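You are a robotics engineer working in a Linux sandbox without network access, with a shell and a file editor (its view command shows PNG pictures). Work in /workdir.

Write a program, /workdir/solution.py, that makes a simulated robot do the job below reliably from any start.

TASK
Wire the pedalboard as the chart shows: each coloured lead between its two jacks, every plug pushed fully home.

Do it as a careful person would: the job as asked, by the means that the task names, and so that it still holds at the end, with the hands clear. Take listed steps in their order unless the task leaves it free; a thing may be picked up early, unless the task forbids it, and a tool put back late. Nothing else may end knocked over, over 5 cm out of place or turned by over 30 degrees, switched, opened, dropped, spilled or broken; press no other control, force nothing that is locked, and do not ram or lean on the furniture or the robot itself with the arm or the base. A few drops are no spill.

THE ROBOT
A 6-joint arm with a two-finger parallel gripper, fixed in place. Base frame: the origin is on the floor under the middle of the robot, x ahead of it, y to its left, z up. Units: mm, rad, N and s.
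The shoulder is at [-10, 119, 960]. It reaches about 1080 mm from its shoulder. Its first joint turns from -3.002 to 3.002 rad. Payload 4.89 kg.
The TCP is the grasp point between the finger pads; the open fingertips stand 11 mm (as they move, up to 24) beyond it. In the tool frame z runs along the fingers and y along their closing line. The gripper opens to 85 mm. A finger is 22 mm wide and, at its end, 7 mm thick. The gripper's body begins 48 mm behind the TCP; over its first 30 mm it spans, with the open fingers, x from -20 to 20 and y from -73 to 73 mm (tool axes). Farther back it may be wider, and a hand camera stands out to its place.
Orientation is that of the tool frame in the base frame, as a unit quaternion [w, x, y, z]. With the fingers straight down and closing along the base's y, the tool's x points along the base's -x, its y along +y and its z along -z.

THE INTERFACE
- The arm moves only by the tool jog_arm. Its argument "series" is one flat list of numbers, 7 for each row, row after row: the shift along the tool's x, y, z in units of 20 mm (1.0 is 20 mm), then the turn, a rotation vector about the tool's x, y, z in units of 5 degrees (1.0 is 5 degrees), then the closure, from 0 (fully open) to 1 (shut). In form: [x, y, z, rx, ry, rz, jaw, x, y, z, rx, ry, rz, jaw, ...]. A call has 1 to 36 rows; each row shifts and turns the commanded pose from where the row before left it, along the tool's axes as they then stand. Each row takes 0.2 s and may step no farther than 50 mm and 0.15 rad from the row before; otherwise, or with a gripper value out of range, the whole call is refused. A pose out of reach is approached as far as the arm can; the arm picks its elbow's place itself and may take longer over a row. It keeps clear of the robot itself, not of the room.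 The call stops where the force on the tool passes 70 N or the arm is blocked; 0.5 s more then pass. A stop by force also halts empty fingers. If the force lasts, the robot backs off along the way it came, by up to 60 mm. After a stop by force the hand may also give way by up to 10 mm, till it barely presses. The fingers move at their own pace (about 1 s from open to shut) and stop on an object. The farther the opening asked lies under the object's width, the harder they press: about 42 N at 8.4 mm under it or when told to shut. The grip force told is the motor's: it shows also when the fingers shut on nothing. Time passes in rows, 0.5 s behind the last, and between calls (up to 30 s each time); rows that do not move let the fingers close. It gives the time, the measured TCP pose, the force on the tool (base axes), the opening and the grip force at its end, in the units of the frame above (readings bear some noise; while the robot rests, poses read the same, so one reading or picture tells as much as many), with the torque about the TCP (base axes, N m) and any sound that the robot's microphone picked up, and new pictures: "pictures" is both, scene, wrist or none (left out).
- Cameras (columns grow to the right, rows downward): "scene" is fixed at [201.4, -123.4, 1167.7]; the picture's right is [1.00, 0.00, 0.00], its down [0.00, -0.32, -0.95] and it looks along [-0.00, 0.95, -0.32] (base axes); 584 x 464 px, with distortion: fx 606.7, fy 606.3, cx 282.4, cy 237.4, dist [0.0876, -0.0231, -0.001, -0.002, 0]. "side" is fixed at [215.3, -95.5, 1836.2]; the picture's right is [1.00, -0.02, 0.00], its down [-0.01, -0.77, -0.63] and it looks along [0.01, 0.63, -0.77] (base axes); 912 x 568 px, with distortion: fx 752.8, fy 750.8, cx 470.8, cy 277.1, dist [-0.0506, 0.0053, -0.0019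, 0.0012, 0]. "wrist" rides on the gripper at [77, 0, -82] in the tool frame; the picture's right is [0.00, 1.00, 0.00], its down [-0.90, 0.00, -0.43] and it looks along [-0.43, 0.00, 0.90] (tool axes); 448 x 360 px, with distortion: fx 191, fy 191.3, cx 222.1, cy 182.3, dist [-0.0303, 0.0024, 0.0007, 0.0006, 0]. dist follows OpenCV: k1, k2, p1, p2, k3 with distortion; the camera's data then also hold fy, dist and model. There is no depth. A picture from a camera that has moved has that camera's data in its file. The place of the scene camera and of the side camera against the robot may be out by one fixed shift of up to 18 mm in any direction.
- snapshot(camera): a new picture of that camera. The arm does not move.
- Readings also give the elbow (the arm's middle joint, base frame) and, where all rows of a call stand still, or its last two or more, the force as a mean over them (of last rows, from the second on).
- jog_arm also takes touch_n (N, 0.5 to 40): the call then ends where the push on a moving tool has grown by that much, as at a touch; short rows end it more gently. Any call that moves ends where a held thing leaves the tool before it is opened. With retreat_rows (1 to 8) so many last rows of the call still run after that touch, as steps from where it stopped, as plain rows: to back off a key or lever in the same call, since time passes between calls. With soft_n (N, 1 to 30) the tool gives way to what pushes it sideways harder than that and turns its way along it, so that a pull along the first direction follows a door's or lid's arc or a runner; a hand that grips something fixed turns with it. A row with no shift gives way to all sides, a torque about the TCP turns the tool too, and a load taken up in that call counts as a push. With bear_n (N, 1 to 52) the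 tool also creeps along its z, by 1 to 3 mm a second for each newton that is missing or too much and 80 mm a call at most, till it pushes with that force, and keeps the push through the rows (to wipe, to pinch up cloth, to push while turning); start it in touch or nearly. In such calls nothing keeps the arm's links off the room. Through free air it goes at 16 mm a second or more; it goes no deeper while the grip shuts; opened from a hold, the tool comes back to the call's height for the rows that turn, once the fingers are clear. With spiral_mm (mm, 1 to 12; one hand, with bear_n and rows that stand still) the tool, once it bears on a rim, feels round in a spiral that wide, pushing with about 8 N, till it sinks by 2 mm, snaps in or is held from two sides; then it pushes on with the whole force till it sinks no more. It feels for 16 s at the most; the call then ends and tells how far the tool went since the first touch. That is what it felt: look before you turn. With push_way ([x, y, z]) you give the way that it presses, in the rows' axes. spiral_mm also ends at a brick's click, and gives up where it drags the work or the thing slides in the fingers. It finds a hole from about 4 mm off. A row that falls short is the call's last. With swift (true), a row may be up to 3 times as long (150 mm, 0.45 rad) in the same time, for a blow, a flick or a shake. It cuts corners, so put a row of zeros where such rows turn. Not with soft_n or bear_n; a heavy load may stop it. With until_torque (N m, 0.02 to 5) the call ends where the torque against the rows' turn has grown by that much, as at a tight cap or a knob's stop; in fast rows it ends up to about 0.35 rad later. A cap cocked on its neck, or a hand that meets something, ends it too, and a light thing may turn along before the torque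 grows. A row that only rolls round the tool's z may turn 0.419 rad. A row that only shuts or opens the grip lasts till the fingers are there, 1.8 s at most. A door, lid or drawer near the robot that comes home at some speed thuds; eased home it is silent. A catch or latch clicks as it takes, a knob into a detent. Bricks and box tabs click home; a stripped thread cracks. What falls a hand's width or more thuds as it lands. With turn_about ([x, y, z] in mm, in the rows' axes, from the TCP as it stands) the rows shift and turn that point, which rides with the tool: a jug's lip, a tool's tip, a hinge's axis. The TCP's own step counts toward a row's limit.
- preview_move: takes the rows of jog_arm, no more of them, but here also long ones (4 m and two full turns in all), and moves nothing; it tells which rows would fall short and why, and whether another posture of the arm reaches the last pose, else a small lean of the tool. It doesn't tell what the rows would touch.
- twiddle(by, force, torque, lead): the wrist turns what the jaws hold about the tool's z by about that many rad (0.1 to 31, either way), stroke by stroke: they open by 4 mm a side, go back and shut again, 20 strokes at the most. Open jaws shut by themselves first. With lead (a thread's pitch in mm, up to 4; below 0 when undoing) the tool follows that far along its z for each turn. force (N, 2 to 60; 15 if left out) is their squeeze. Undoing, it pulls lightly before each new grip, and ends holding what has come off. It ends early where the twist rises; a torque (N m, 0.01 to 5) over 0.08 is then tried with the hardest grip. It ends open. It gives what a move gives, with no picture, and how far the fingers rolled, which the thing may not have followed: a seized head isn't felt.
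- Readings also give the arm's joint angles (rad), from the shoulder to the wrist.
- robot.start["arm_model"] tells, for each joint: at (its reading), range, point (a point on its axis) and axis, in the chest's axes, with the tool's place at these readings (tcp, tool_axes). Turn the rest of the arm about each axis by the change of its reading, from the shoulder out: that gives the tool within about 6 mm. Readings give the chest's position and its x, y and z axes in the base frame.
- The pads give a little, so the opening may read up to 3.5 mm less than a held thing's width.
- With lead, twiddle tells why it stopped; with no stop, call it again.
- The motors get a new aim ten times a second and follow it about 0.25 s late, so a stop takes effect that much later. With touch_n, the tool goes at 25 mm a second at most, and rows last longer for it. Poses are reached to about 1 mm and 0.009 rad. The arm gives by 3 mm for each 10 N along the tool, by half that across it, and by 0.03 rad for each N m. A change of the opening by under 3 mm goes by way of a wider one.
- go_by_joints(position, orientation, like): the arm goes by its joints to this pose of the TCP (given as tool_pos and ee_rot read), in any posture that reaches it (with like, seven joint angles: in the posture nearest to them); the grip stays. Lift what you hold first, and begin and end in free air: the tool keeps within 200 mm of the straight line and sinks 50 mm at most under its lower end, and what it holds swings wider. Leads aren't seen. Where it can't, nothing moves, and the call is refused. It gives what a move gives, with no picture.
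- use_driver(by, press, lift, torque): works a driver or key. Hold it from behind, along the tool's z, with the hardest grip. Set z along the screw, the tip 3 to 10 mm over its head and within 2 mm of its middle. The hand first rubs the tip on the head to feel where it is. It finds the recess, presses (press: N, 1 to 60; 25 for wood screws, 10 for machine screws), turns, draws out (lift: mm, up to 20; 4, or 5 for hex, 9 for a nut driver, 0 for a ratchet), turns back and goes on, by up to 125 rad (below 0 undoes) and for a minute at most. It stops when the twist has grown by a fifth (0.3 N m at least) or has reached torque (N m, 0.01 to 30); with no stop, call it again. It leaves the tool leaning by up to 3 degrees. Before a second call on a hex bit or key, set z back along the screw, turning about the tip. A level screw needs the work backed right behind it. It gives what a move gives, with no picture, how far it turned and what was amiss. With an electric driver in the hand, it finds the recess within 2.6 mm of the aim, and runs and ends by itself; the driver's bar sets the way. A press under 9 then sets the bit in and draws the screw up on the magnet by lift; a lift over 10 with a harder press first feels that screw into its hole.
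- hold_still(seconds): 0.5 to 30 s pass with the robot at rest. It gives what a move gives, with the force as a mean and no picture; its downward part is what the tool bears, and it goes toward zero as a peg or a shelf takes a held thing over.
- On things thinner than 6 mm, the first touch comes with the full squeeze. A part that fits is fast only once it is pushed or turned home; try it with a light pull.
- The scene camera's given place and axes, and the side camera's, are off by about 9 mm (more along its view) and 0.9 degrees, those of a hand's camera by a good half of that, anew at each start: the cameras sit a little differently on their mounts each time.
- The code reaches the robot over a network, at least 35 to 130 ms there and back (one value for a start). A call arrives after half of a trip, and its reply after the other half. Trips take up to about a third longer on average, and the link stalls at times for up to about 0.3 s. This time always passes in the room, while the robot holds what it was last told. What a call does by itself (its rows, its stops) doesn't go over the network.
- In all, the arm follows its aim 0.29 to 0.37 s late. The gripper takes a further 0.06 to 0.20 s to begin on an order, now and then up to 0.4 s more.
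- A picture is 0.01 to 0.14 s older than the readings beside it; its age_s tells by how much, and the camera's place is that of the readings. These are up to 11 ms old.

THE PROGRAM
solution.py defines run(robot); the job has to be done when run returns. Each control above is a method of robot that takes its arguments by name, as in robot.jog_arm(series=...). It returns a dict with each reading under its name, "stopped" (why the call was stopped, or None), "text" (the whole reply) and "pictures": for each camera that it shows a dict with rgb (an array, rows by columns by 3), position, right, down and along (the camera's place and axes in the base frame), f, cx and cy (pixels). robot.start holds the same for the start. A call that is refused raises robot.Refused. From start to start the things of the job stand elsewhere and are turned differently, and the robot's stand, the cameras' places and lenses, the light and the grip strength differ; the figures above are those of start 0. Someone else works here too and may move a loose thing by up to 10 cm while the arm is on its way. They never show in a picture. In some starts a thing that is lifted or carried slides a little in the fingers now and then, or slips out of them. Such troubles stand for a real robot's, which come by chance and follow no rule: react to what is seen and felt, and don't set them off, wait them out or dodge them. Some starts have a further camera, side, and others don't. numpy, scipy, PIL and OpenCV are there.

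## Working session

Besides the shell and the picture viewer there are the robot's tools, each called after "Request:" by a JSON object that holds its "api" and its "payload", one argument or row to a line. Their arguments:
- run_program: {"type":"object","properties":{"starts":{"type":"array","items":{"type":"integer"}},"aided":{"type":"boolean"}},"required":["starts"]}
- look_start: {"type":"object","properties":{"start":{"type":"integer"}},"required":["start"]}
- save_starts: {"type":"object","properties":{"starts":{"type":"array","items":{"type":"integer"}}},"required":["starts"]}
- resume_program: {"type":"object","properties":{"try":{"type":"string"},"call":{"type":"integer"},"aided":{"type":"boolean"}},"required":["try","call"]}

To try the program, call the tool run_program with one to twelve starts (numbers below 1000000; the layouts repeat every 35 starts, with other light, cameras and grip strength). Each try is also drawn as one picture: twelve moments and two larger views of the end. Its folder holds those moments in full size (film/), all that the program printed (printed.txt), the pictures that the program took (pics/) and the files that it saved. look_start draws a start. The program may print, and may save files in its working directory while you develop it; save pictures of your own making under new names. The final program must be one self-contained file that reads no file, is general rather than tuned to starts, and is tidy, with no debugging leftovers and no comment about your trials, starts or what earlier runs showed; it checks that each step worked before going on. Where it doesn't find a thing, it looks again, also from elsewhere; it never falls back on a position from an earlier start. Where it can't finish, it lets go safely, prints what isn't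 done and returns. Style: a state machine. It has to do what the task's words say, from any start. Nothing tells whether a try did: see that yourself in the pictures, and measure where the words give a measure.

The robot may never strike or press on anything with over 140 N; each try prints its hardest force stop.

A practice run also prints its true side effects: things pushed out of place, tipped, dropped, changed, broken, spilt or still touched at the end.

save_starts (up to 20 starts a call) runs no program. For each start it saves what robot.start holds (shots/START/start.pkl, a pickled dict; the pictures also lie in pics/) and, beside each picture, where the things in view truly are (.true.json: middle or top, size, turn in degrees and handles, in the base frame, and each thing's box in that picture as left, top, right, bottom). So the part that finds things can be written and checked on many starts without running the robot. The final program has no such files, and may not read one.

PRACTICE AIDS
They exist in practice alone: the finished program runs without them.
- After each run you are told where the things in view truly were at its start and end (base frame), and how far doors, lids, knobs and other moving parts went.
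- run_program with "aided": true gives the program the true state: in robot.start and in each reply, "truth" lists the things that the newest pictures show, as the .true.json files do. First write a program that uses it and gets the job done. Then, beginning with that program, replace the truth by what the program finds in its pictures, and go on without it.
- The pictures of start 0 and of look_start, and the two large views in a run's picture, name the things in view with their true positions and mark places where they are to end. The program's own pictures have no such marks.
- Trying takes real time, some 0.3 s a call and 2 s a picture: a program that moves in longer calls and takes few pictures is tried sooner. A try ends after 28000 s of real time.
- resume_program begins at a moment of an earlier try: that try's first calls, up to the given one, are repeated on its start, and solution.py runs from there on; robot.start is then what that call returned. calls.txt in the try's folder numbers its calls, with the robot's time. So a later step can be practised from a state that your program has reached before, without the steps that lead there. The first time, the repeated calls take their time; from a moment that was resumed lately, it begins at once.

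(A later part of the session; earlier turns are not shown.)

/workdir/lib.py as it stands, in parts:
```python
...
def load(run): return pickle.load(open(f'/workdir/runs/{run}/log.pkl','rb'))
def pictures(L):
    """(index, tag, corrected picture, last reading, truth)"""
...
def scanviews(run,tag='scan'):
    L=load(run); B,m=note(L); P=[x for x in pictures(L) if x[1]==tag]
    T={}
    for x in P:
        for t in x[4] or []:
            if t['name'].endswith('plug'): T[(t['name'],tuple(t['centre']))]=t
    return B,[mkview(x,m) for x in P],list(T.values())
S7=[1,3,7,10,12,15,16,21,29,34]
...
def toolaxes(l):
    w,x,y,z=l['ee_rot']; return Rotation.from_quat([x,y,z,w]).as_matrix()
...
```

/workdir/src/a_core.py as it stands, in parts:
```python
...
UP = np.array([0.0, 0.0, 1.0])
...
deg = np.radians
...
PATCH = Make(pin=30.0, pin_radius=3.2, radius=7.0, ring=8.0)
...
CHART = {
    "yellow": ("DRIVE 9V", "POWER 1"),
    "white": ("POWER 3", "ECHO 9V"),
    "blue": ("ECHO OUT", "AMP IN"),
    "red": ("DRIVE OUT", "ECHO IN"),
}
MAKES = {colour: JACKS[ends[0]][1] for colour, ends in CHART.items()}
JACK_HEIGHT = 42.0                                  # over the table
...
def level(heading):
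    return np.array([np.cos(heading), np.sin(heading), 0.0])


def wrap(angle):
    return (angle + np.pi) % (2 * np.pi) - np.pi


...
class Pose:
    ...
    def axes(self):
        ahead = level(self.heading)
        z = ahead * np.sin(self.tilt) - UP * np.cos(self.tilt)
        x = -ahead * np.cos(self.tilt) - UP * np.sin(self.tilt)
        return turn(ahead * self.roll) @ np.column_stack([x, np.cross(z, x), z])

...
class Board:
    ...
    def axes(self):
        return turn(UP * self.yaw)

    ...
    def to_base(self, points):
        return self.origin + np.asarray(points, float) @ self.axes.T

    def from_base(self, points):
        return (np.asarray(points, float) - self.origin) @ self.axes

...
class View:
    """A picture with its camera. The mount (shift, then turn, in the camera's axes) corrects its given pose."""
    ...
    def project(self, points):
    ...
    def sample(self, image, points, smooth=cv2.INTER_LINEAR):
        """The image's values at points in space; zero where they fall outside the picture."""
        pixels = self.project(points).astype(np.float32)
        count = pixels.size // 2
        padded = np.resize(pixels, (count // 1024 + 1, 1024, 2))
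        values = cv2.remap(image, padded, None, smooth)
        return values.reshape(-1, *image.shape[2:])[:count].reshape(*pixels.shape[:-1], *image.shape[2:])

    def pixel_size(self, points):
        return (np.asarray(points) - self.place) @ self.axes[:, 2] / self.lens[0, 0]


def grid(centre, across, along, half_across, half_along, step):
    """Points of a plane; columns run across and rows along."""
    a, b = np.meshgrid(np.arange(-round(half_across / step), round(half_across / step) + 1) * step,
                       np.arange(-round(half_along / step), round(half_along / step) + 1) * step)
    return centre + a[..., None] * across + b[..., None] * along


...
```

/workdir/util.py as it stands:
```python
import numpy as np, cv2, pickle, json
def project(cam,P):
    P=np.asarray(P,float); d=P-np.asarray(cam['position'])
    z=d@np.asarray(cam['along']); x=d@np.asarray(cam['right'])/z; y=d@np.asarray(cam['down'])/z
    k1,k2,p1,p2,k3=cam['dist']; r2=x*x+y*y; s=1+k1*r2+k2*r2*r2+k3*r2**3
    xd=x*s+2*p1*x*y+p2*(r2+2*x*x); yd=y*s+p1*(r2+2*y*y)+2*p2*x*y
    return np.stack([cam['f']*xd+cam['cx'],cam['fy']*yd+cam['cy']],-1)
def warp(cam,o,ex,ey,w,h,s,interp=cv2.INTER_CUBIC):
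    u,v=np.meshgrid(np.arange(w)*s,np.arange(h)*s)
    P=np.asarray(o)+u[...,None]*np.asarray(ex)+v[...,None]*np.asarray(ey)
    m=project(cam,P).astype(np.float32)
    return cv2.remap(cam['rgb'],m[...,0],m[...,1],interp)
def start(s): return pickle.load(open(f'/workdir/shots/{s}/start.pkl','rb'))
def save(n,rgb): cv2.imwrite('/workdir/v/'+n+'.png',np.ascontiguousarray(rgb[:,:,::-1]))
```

View /workdir/v/a.png

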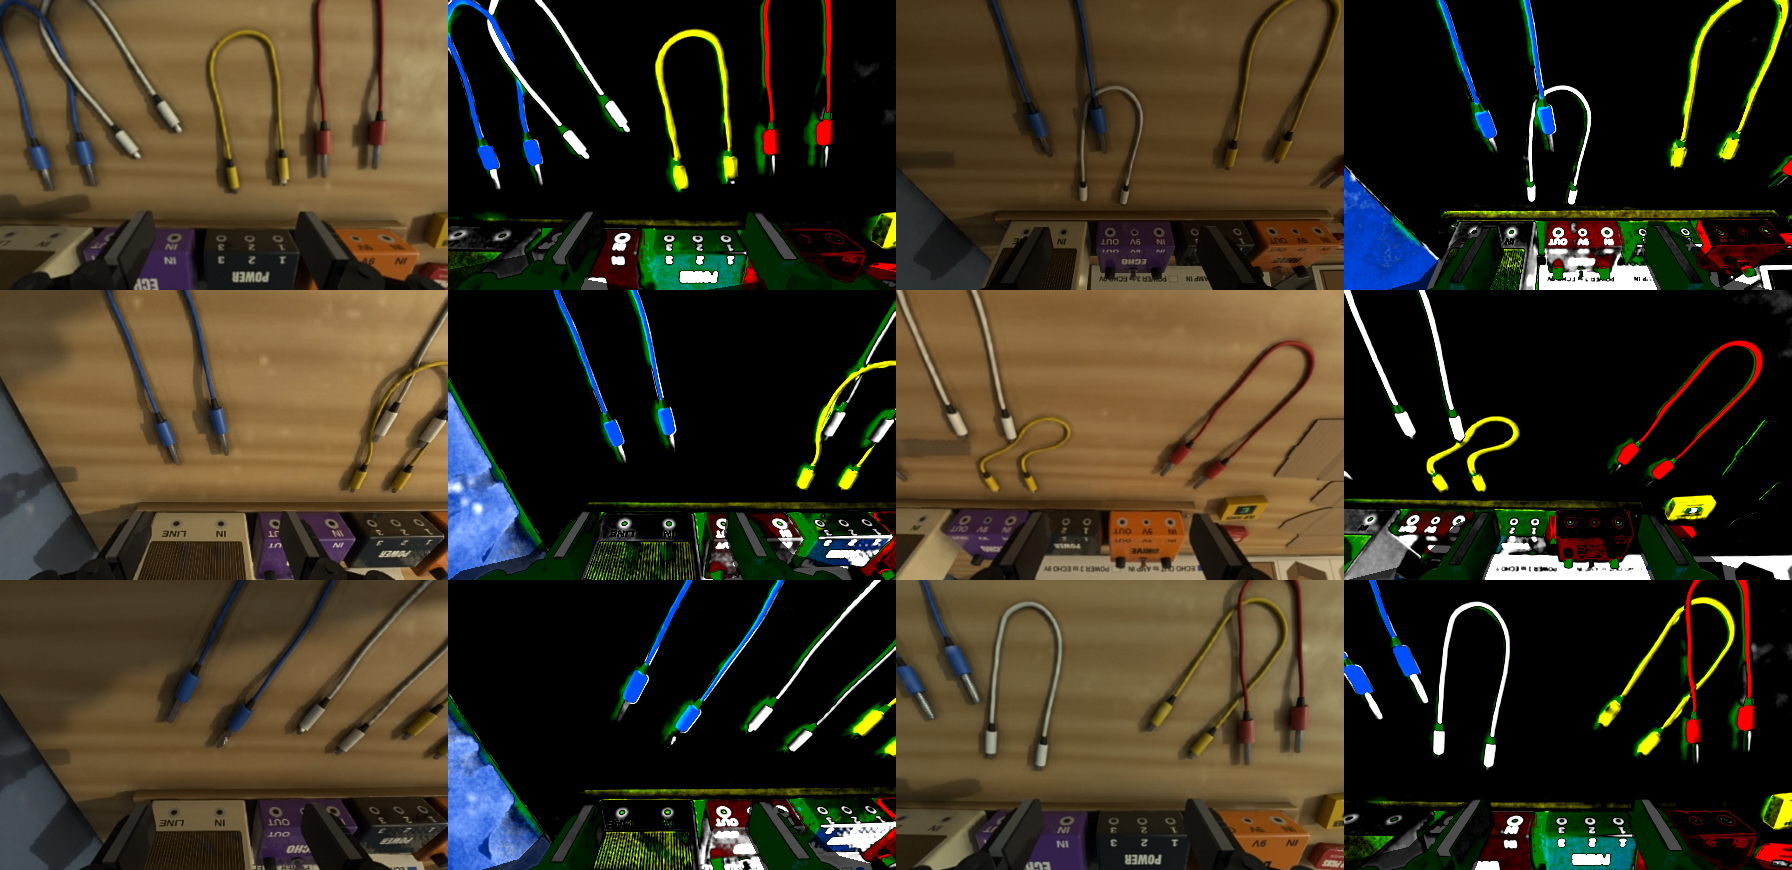

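```bash
cd /workdir && cat > src/c_leads.py <<'EOF'
# ---------------------------------------------------------------------------------------------- finding the leads

def ramp(values, zero, one):
    return np.clip((values - zero) / (one - zero), 0, 1)


class Sight:
    """A view with maps, from 0 to 1, of each lead's colour and of black. Colours are judged against the table's."""

    def __init__(self, view, board):
        self.view = view
        red, green, blue = cv2.split(np.log(cv2.GaussianBlur(view.rgb.astype(np.float32), (0, 0), 0.6) + 4))
        spots = grid(board.to_base([50, -140, -JACK_HEIGHT]), board.axes[:, 0], board.axes[:, 1], 330, 110, 4)
        table = view.sample(cv2.merge([red - green, blue - green, green, view.free]), spots)
        table = np.median(table[table[..., 3] > 0.99], axis=0)
        warm, cool = red - green - table[0], blue - green - table[1]
        around = np.log(cv2.medianBlur(view.rgb[..., 1].copy(), 51).astype(np.float32) + 4)
        light = green - np.clip(around, table[2] - 0.5, table[2] + 0.3)
        bluish = ramp(cool - 2 * warm, 0.8, 1.5) * ramp(warm, -0.15, -0.3)
        self.maps = {
            "red": ramp(warm, 0.15, 0.6) * ramp(cool, -0.55, -0.3) * ramp(cool, 0.8, 0.55),
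            "blue": bluish,
            "yellow": ramp(cool, -0.2, -0.65) * ramp(warm, 0.25, 0.12) * ramp(light, -1.1, -0.7),
            "white": ramp(cool - warm, 0.2, 0.42) * ramp(light, -0.45, -0.1) * (1 - cv2.dilate(bluish, np.ones((3, 3)))),
        }
        self.black = ramp(light, -0.5, -1.0) * ramp(warm, 0.3, 0.1)


@dataclass(frozen=True)
class Plug:
    colour: str
    front: np.ndarray           # the middle of the handle's front face
    heading: float              # where the pin points
    pitch: float = 0.0          # by how much it points up

    @property
    def make(self):
        return MAKES[self.colour]

    @property
    def way(self):
        return level(self.heading) * np.cos(self.pitch) + UP * np.sin(self.pitch)

    @property
    def middle(self):
        return self.front - self.way * self.make.handle / 2

    def changed(self, by):
        """The plug moved along, to the left and up, then turned and pitched about its handle's middle."""
        turned = replace(self, heading=self.heading + by[3], pitch=self.pitch + by[4])
        middle = self.middle + by[0] * self.way + by[1] * level(self.heading + np.pi / 2) + by[2] * UP
        return replace(turned, front=middle + turned.way * self.make.handle / 2)


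class Likeness:
    """Compares drawings of a plug with the pixels around the place where it is thought to be."""

    def __init__(self, plug, sights):
        parts = []
        for sight in sights:
            view, mask = sight.view, np.zeros(sight.black.shape, np.uint8)
            ends = view.project([plug.front + 4 * plug.way, plug.front - 34 * plug.way]).round().astype(int)
            size = view.pixel_size(plug.middle)
            if size > 0.2 and view.sample(view.free, plug.middle) > 0.5:
                cv2.line(mask, tuple(ends[0]), tuple(ends[1]), 1, round(2 * (plug.make.radius + 5) / size))
                rows, columns = np.nonzero(mask * view.free)
                rays = view.rays(np.column_stack([columns, rows]))
                parts.append(np.column_stack([
                    np.tile(view.place, (len(rows), 1)), rays / np.linalg.norm(rays, axis=1, keepdims=True),
                    np.full(len(rows), size), sight.maps[plug.colour][rows, columns], sight.black[rows, columns]]))
        self.views = len(parts)
        data = np.vstack(parts) if parts else np.zeros((0, 9))
        self.eyes, self.rays, (self.size, self.colour, self.black) = data[:, :3], data[:, 3:6], data[:, 6:].T

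    def draw(self, plug):
        """How much of each pixel shows the handle, the relief, and things of uncertain look (pin and cable)."""
        make, offset = plug.make, self.eyes - plug.front
        cosine = self.rays @ plug.way
        sine = np.sqrt(np.maximum(1 - cosine ** 2, 1e-3))
        aside = np.abs(np.sum(offset * np.cross(self.rays, plug.way), axis=1)) / sine
        along = (offset @ plug.way - cosine * np.sum(offset * self.rays, axis=1)) / sine ** 2

        def cylinder(rear, front, radius):
            bulge = np.abs(cosine) * np.sqrt(np.maximum(radius ** 2 - aside ** 2, 0))
            inside = np.minimum(radius - aside, np.minimum(along - rear, front - along) * sine + bulge)
            return np.clip(0.5 + inside / (2 * self.size), 0, 1)

        rear = -make.handle - make.relief
        handle, pin = cylinder(-make.handle, 0, make.radius), cylinder(0, make.pin, make.pin_radius + 0.5)
        relief, cable = cylinder(rear, -make.handle, make.relief_radius), cylinder(rear - 20, rear, 3.5)
        behind = cosine > 0
        return (handle * np.where(behind, 1 - relief, 1), relief * np.where(behind, 1, 1 - handle),
                np.maximum(pin * np.where(behind, 1 - handle, 1), cable * np.where(behind, 1, 1 - relief)))

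    def misfits(self, plug):
        handle, relief, unsure = self.draw(plug)
        return np.r_[(self.colour - handle) * (1 - unsure), 0.7 * (relief * (1 - self.black) + handle * self.black)]

    def score(self, plug):
        """From 0 to 1: the handle's overlap with its colour, lessened where the relief isn't black."""
        handle, relief, unsure = self.draw(plug)
        colour = self.colour * (1 - unsure)
        overlap = np.minimum(handle, colour).sum() / max(np.maximum(handle, colour).sum(), 1)
        return overlap * ramp(relief @ self.black / max(relief.sum(), 1), -0.1, 0.4)


def fit_plug(plug, sights, table):
    """The pose near the given one that fits the pictures best, and its score. A plug that seems to lie flat
    on the table is taken to do so."""
    scale = np.array([1, 1, 1, 0.06, 0.06])
    for _ in range(2):
        likeness = Likeness(plug, sights)
        if likeness.views < 2:
            return plug, 0.0
        plug = plug.changed(scale * least_squares(lambda x: likeness.misfits(plug.changed(scale * (x - 1))), np.ones(5),
                                                  loss="soft_l1", f_scale=0.3, diff_step=0.05, max_nfev=15).x - scale)
    return plug, likeness.score(plug)


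def lead_clouds(sights, board):
    """For each colour, the points over the table that the pictures agree to be part of that lead."""
    floor = grid(board.to_base([35, -156, -JACK_HEIGHT]), board.axes[:, 0], board.axes[:, 1], 365, 144, 2.0)
    points = (floor + np.arange(2, 71, 2)[:, None, None, None] * UP).reshape(-1, 3)
    for sight in sights:
        bare = sum(sight.maps.values()) + sight.black < 0.25
        points = points[sight.view.sample(sight.view.free * bare, points) < 0.7]
    seen = np.array([sight.view.sample(sight.view.free, points) for sight in sights])
    shares = np.array([[sight.view.sample(sight.maps[colour] * sight.view.free, points) for sight in sights]
                       for colour in CHART]).sum(axis=1) / np.maximum(seen.sum(axis=0), 1)
    sure = (seen.sum(axis=0) > 2.5) & (shares.max(axis=0) > 0.45)
    return {colour: points[sure & (shares.argmax(axis=0) == i)] for i, colour in enumerate(CHART)}


def guess_plug(colour, middle, sights):
    """The pose of a handle near this place in which a relief and a cable follow it best."""
    make = MAKES[colour]
    poses = [Plug(colour, middle, heading, pitch) for heading in deg(np.arange(0, 360, 10))
             for pitch in deg([-60, -40, -20, 0, 20])]
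    poses = [replace(plug, front=middle + plug.way * ahead) for plug in poses for ahead in (7, 10, 13, 16, 19)]
    stops = np.array([-3, -9, -17, -23, -41, -44, -30, -32, -34])
    points = np.array([plug.front + np.outer(stops, plug.way) for plug in poses])
    total = sum(sight.view.sample(sight.maps[colour], points[:, :6]).sum(axis=1)
                + sight.view.sample(sight.black, points[:, 6:]).sum(axis=1) for sight in sights)
    return poses[total.argmax()]


def find_plugs(colour, cloud, sights, table):
    """The plugs of this colour, with their scores, sought where its cloud is as thick as a handle."""
    radius, thickness, seen = MAKES[colour].radius, 0, 0
    for sight in sights:
        depth = cv2.distanceTransform(np.uint8(sight.maps[colour] > 0.5), cv2.DIST_L2, 5) - 0.5
        free = sight.view.sample(sight.view.free, cloud)
        thickness += free * np.minimum(sight.view.sample(depth, cloud) * sight.view.pixel_size(cloud) / radius, 1.2)
        seen += free
    thickness, found = thickness / np.maximum(seen, 1), []
    for _ in range(6):
        if len(cloud) == 0 or thickness.max() < 0.5:
            break
        near = np.linalg.norm(cloud - cloud[thickness.argmax()], axis=1) < 14
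        middle = np.average(cloud[near], axis=0, weights=np.maximum(thickness[near] - 0.45, 0))
        plug, score = fit_plug(guess_plug(colour, middle, sights), sights, table)
        thickness[near] = 0
        if score > 0.2 and all(np.linalg.norm(plug.middle - other.middle) > 8 for other, _ in found):
            thickness[np.linalg.norm(cloud - plug.middle, axis=1) < 14] = 0
            found.append((plug, score))
    return sorted(found, key=lambda pair: -pair[1])
EOF
cat >> lib.py <<'EOF'
def trueplug(p,B,near=None):
    c=p['name'].split()[0]; m=MAKES[c]; h0=B.heading if near is None else near
    h=h0+wrap(2*(deg(p['yaw']+90)-h0))/2
    return Plug(c,np.array(p['centre'])+level(h)*(3 if m is PATCH else 13),h)
EOF
cat > t6.py <<'EOF'
from lib import *
import time
E={c:[] for c in CHART}
for s in S7:
    B,V,T=scanviews(f'007_start{s}'); t0=time.time()
    SS=[Sight(v,B) for v in V]; C=lead_clouds(SS,B); t1=time.time()
    TP=[trueplug(p,B) for p in T]; out=''
    for c in CHART:
        for p,sc in find_plugs(c,C[c],SS,B.table):
            q=min([q for q in TP if q.colour==c],key=lambda q:np.linalg.norm(q.middle-p.middle))
            d=p.middle-q.middle; e=[d@q.way,d@level(q.heading+np.pi/2),p.middle[2]-740-p.make.radius,np.degrees(wrap(p.heading-q.heading)),np.degrees(p.pitch)]
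            out+=f' {c[0]}{sc:.2f}'
            if np.linalg.norm(d)<5: E[c].append(e)
            else: out+=f'({B.from_base(p.middle).round()})'
    print(s,round(t1-t0,1),round(time.time()-t1,1),[len(x) for x in C.values()],out)
for c in E:
    e=np.array(E[c]); print(c,len(e),'mean',e.mean(0),'sd',e.std(0),'max',np.abs(e).max(0))
EOF
python t6.py
```

```text
Traceback (most recent call last):
  File "/workdir/t6.py", line 9, in <module>
    for p,sc in find_plugs(c,C[c],SS,B.table):
                ~~~~~~~~~~^^^^^^^^^^^^^^^^^^^
  File "solution", line 574, in find_plugs
  File "solution", line 525, in fit_plug
  File "solution", line 477, in __init__
  File "solution", line 170, in sample
TypeError: reshape() takes exactly 1 argument (0 given)
```

```bash
cd /workdir && sed -i 's/\[:count\].reshape(\*pixels.shape\[:-1\], \*image.shape\[2:\])/[:count].reshape(pixels.shape[:-1] + image.shape[2:])/' src/a_core.py && python t6.py
```

```text
1 1.2 1.0 [1579, 1900, 1879, 1845]  y0.76 y0.74 y0.56([-264.  -12.  -28.]) w0.87 w0.85 b0.91 b0.90 r0.85 r0.83
3 1.0 1.4 [3305, 1360, 1654, 2611]  y0.79 y0.79 y0.54([-265.  -12.  -29.]) w0.81 w0.74 b0.87 b0.85 r0.89 r0.87
7 1.0 1.1 [2150, 1626, 1910, 2623]  y0.75 y0.73 w0.85 w0.82 b0.88 b0.88 r0.84 r0.84
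10 1.0 0.9 [1532, 1766, 2110, 2393]  y0.73 y0.73 w0.85 w0.84 b0.89 b0.89 r0.88 r0.87
12 1.0 0.8 [1889, 1930, 2430, 2267]  y0.75 y0.73 w0.86 w0.86 b0.87 b0.85 r0.86 r0.84
15 1.0 1.0 [2380, 2046, 1884, 2393]  y0.83 y0.82 w0.84 w0.82 b0.88 b0.88 r0.84 r0.83
16 1.0 1.2 [1926, 1732, 2126, 2615]  y0.80 y0.79 w0.83 w0.80 b0.89 b0.87 r0.84 r0.81
21 1.0 1.2 [2042, 1388, 1360, 2372]  y0.79 y0.74 w0.84 w0.83 b0.87 b0.85 r0.83 r0.81
29 0.9 1.5 [2241, 2002, 1905, 2452]  y0.78 y0.75 y0.54([-265.  -11.  -30.]) w0.85 w0.84 b0.89 b0.87 r0.82 r0.80
34 1.1 1.1 [1573, 2147, 2567, 2134]  y0.77 y0.73 w0.87 w0.86 b0.88 b0.85 r0.86 r0.85
yellow 20 mean [ 0.28 -0.09 -0.13  1.59 -0.22] sd [0.45 0.4  0.37 0.61 1.29] max [1.27 0.91 0.84 2.82 3.3 ]
white 20 mean [0.32 0.28 0.66 1.7  1.96] sd [0.37 0.33 0.32 0.63 1.09] max [0.94 0.98 1.38 2.66 4.72]
blue 20 mean [ 0.35 -0.06  0.15  1.84  2.07] sd [0.34 0.38 0.32 2.14 2.66] max [ 1.24  0.79  0.74  9.12 11.44]
red 20 mean [ 0.03 -0.28 -1.39 -0.54 -0.83] sd [0.32 0.42 0.57 1.02 2.3 ] max [0.78 1.19 2.62 3.84 6.47]
```

```bash
cd /workdir && cat > t7.py <<'EOF'
from lib import *
rows=[]
for run,mount in (('006_start0',np.r_[6.39,-3.88,2.05,deg([.35,-.36,.38])]),('006_start5',np.r_[-4.83,4.42,4.71,deg([.38,.06,.17])])):
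    P=pictures(load(run))
    for tag in ('shut','lift','pre'):
        ims=[]
        for x in [x for x in P if x[1]==tag][:7]:
            v=View(x[2],mount); l=x[3]; u=v.project(np.array(l['tool_pos'])+toolaxes(l)@[8,0,18]).round().astype(int)
            im=v.rgb[u[1]-28:u[1]+42,u[0]-22:u[0]+22]
            ims.append(cv2.resize(np.clip((im/255.)**0.6*300,0,255).astype(np.uint8),None,fx=3,fy=3,interpolation=cv2.INTER_CUBIC))
        rows.append(np.hstack(ims))
save('a',np.hstack([np.vstack(rows[:3]),np.vstack(rows[3:])]))
EOF
python t7.py
```

```text
(no output)
```

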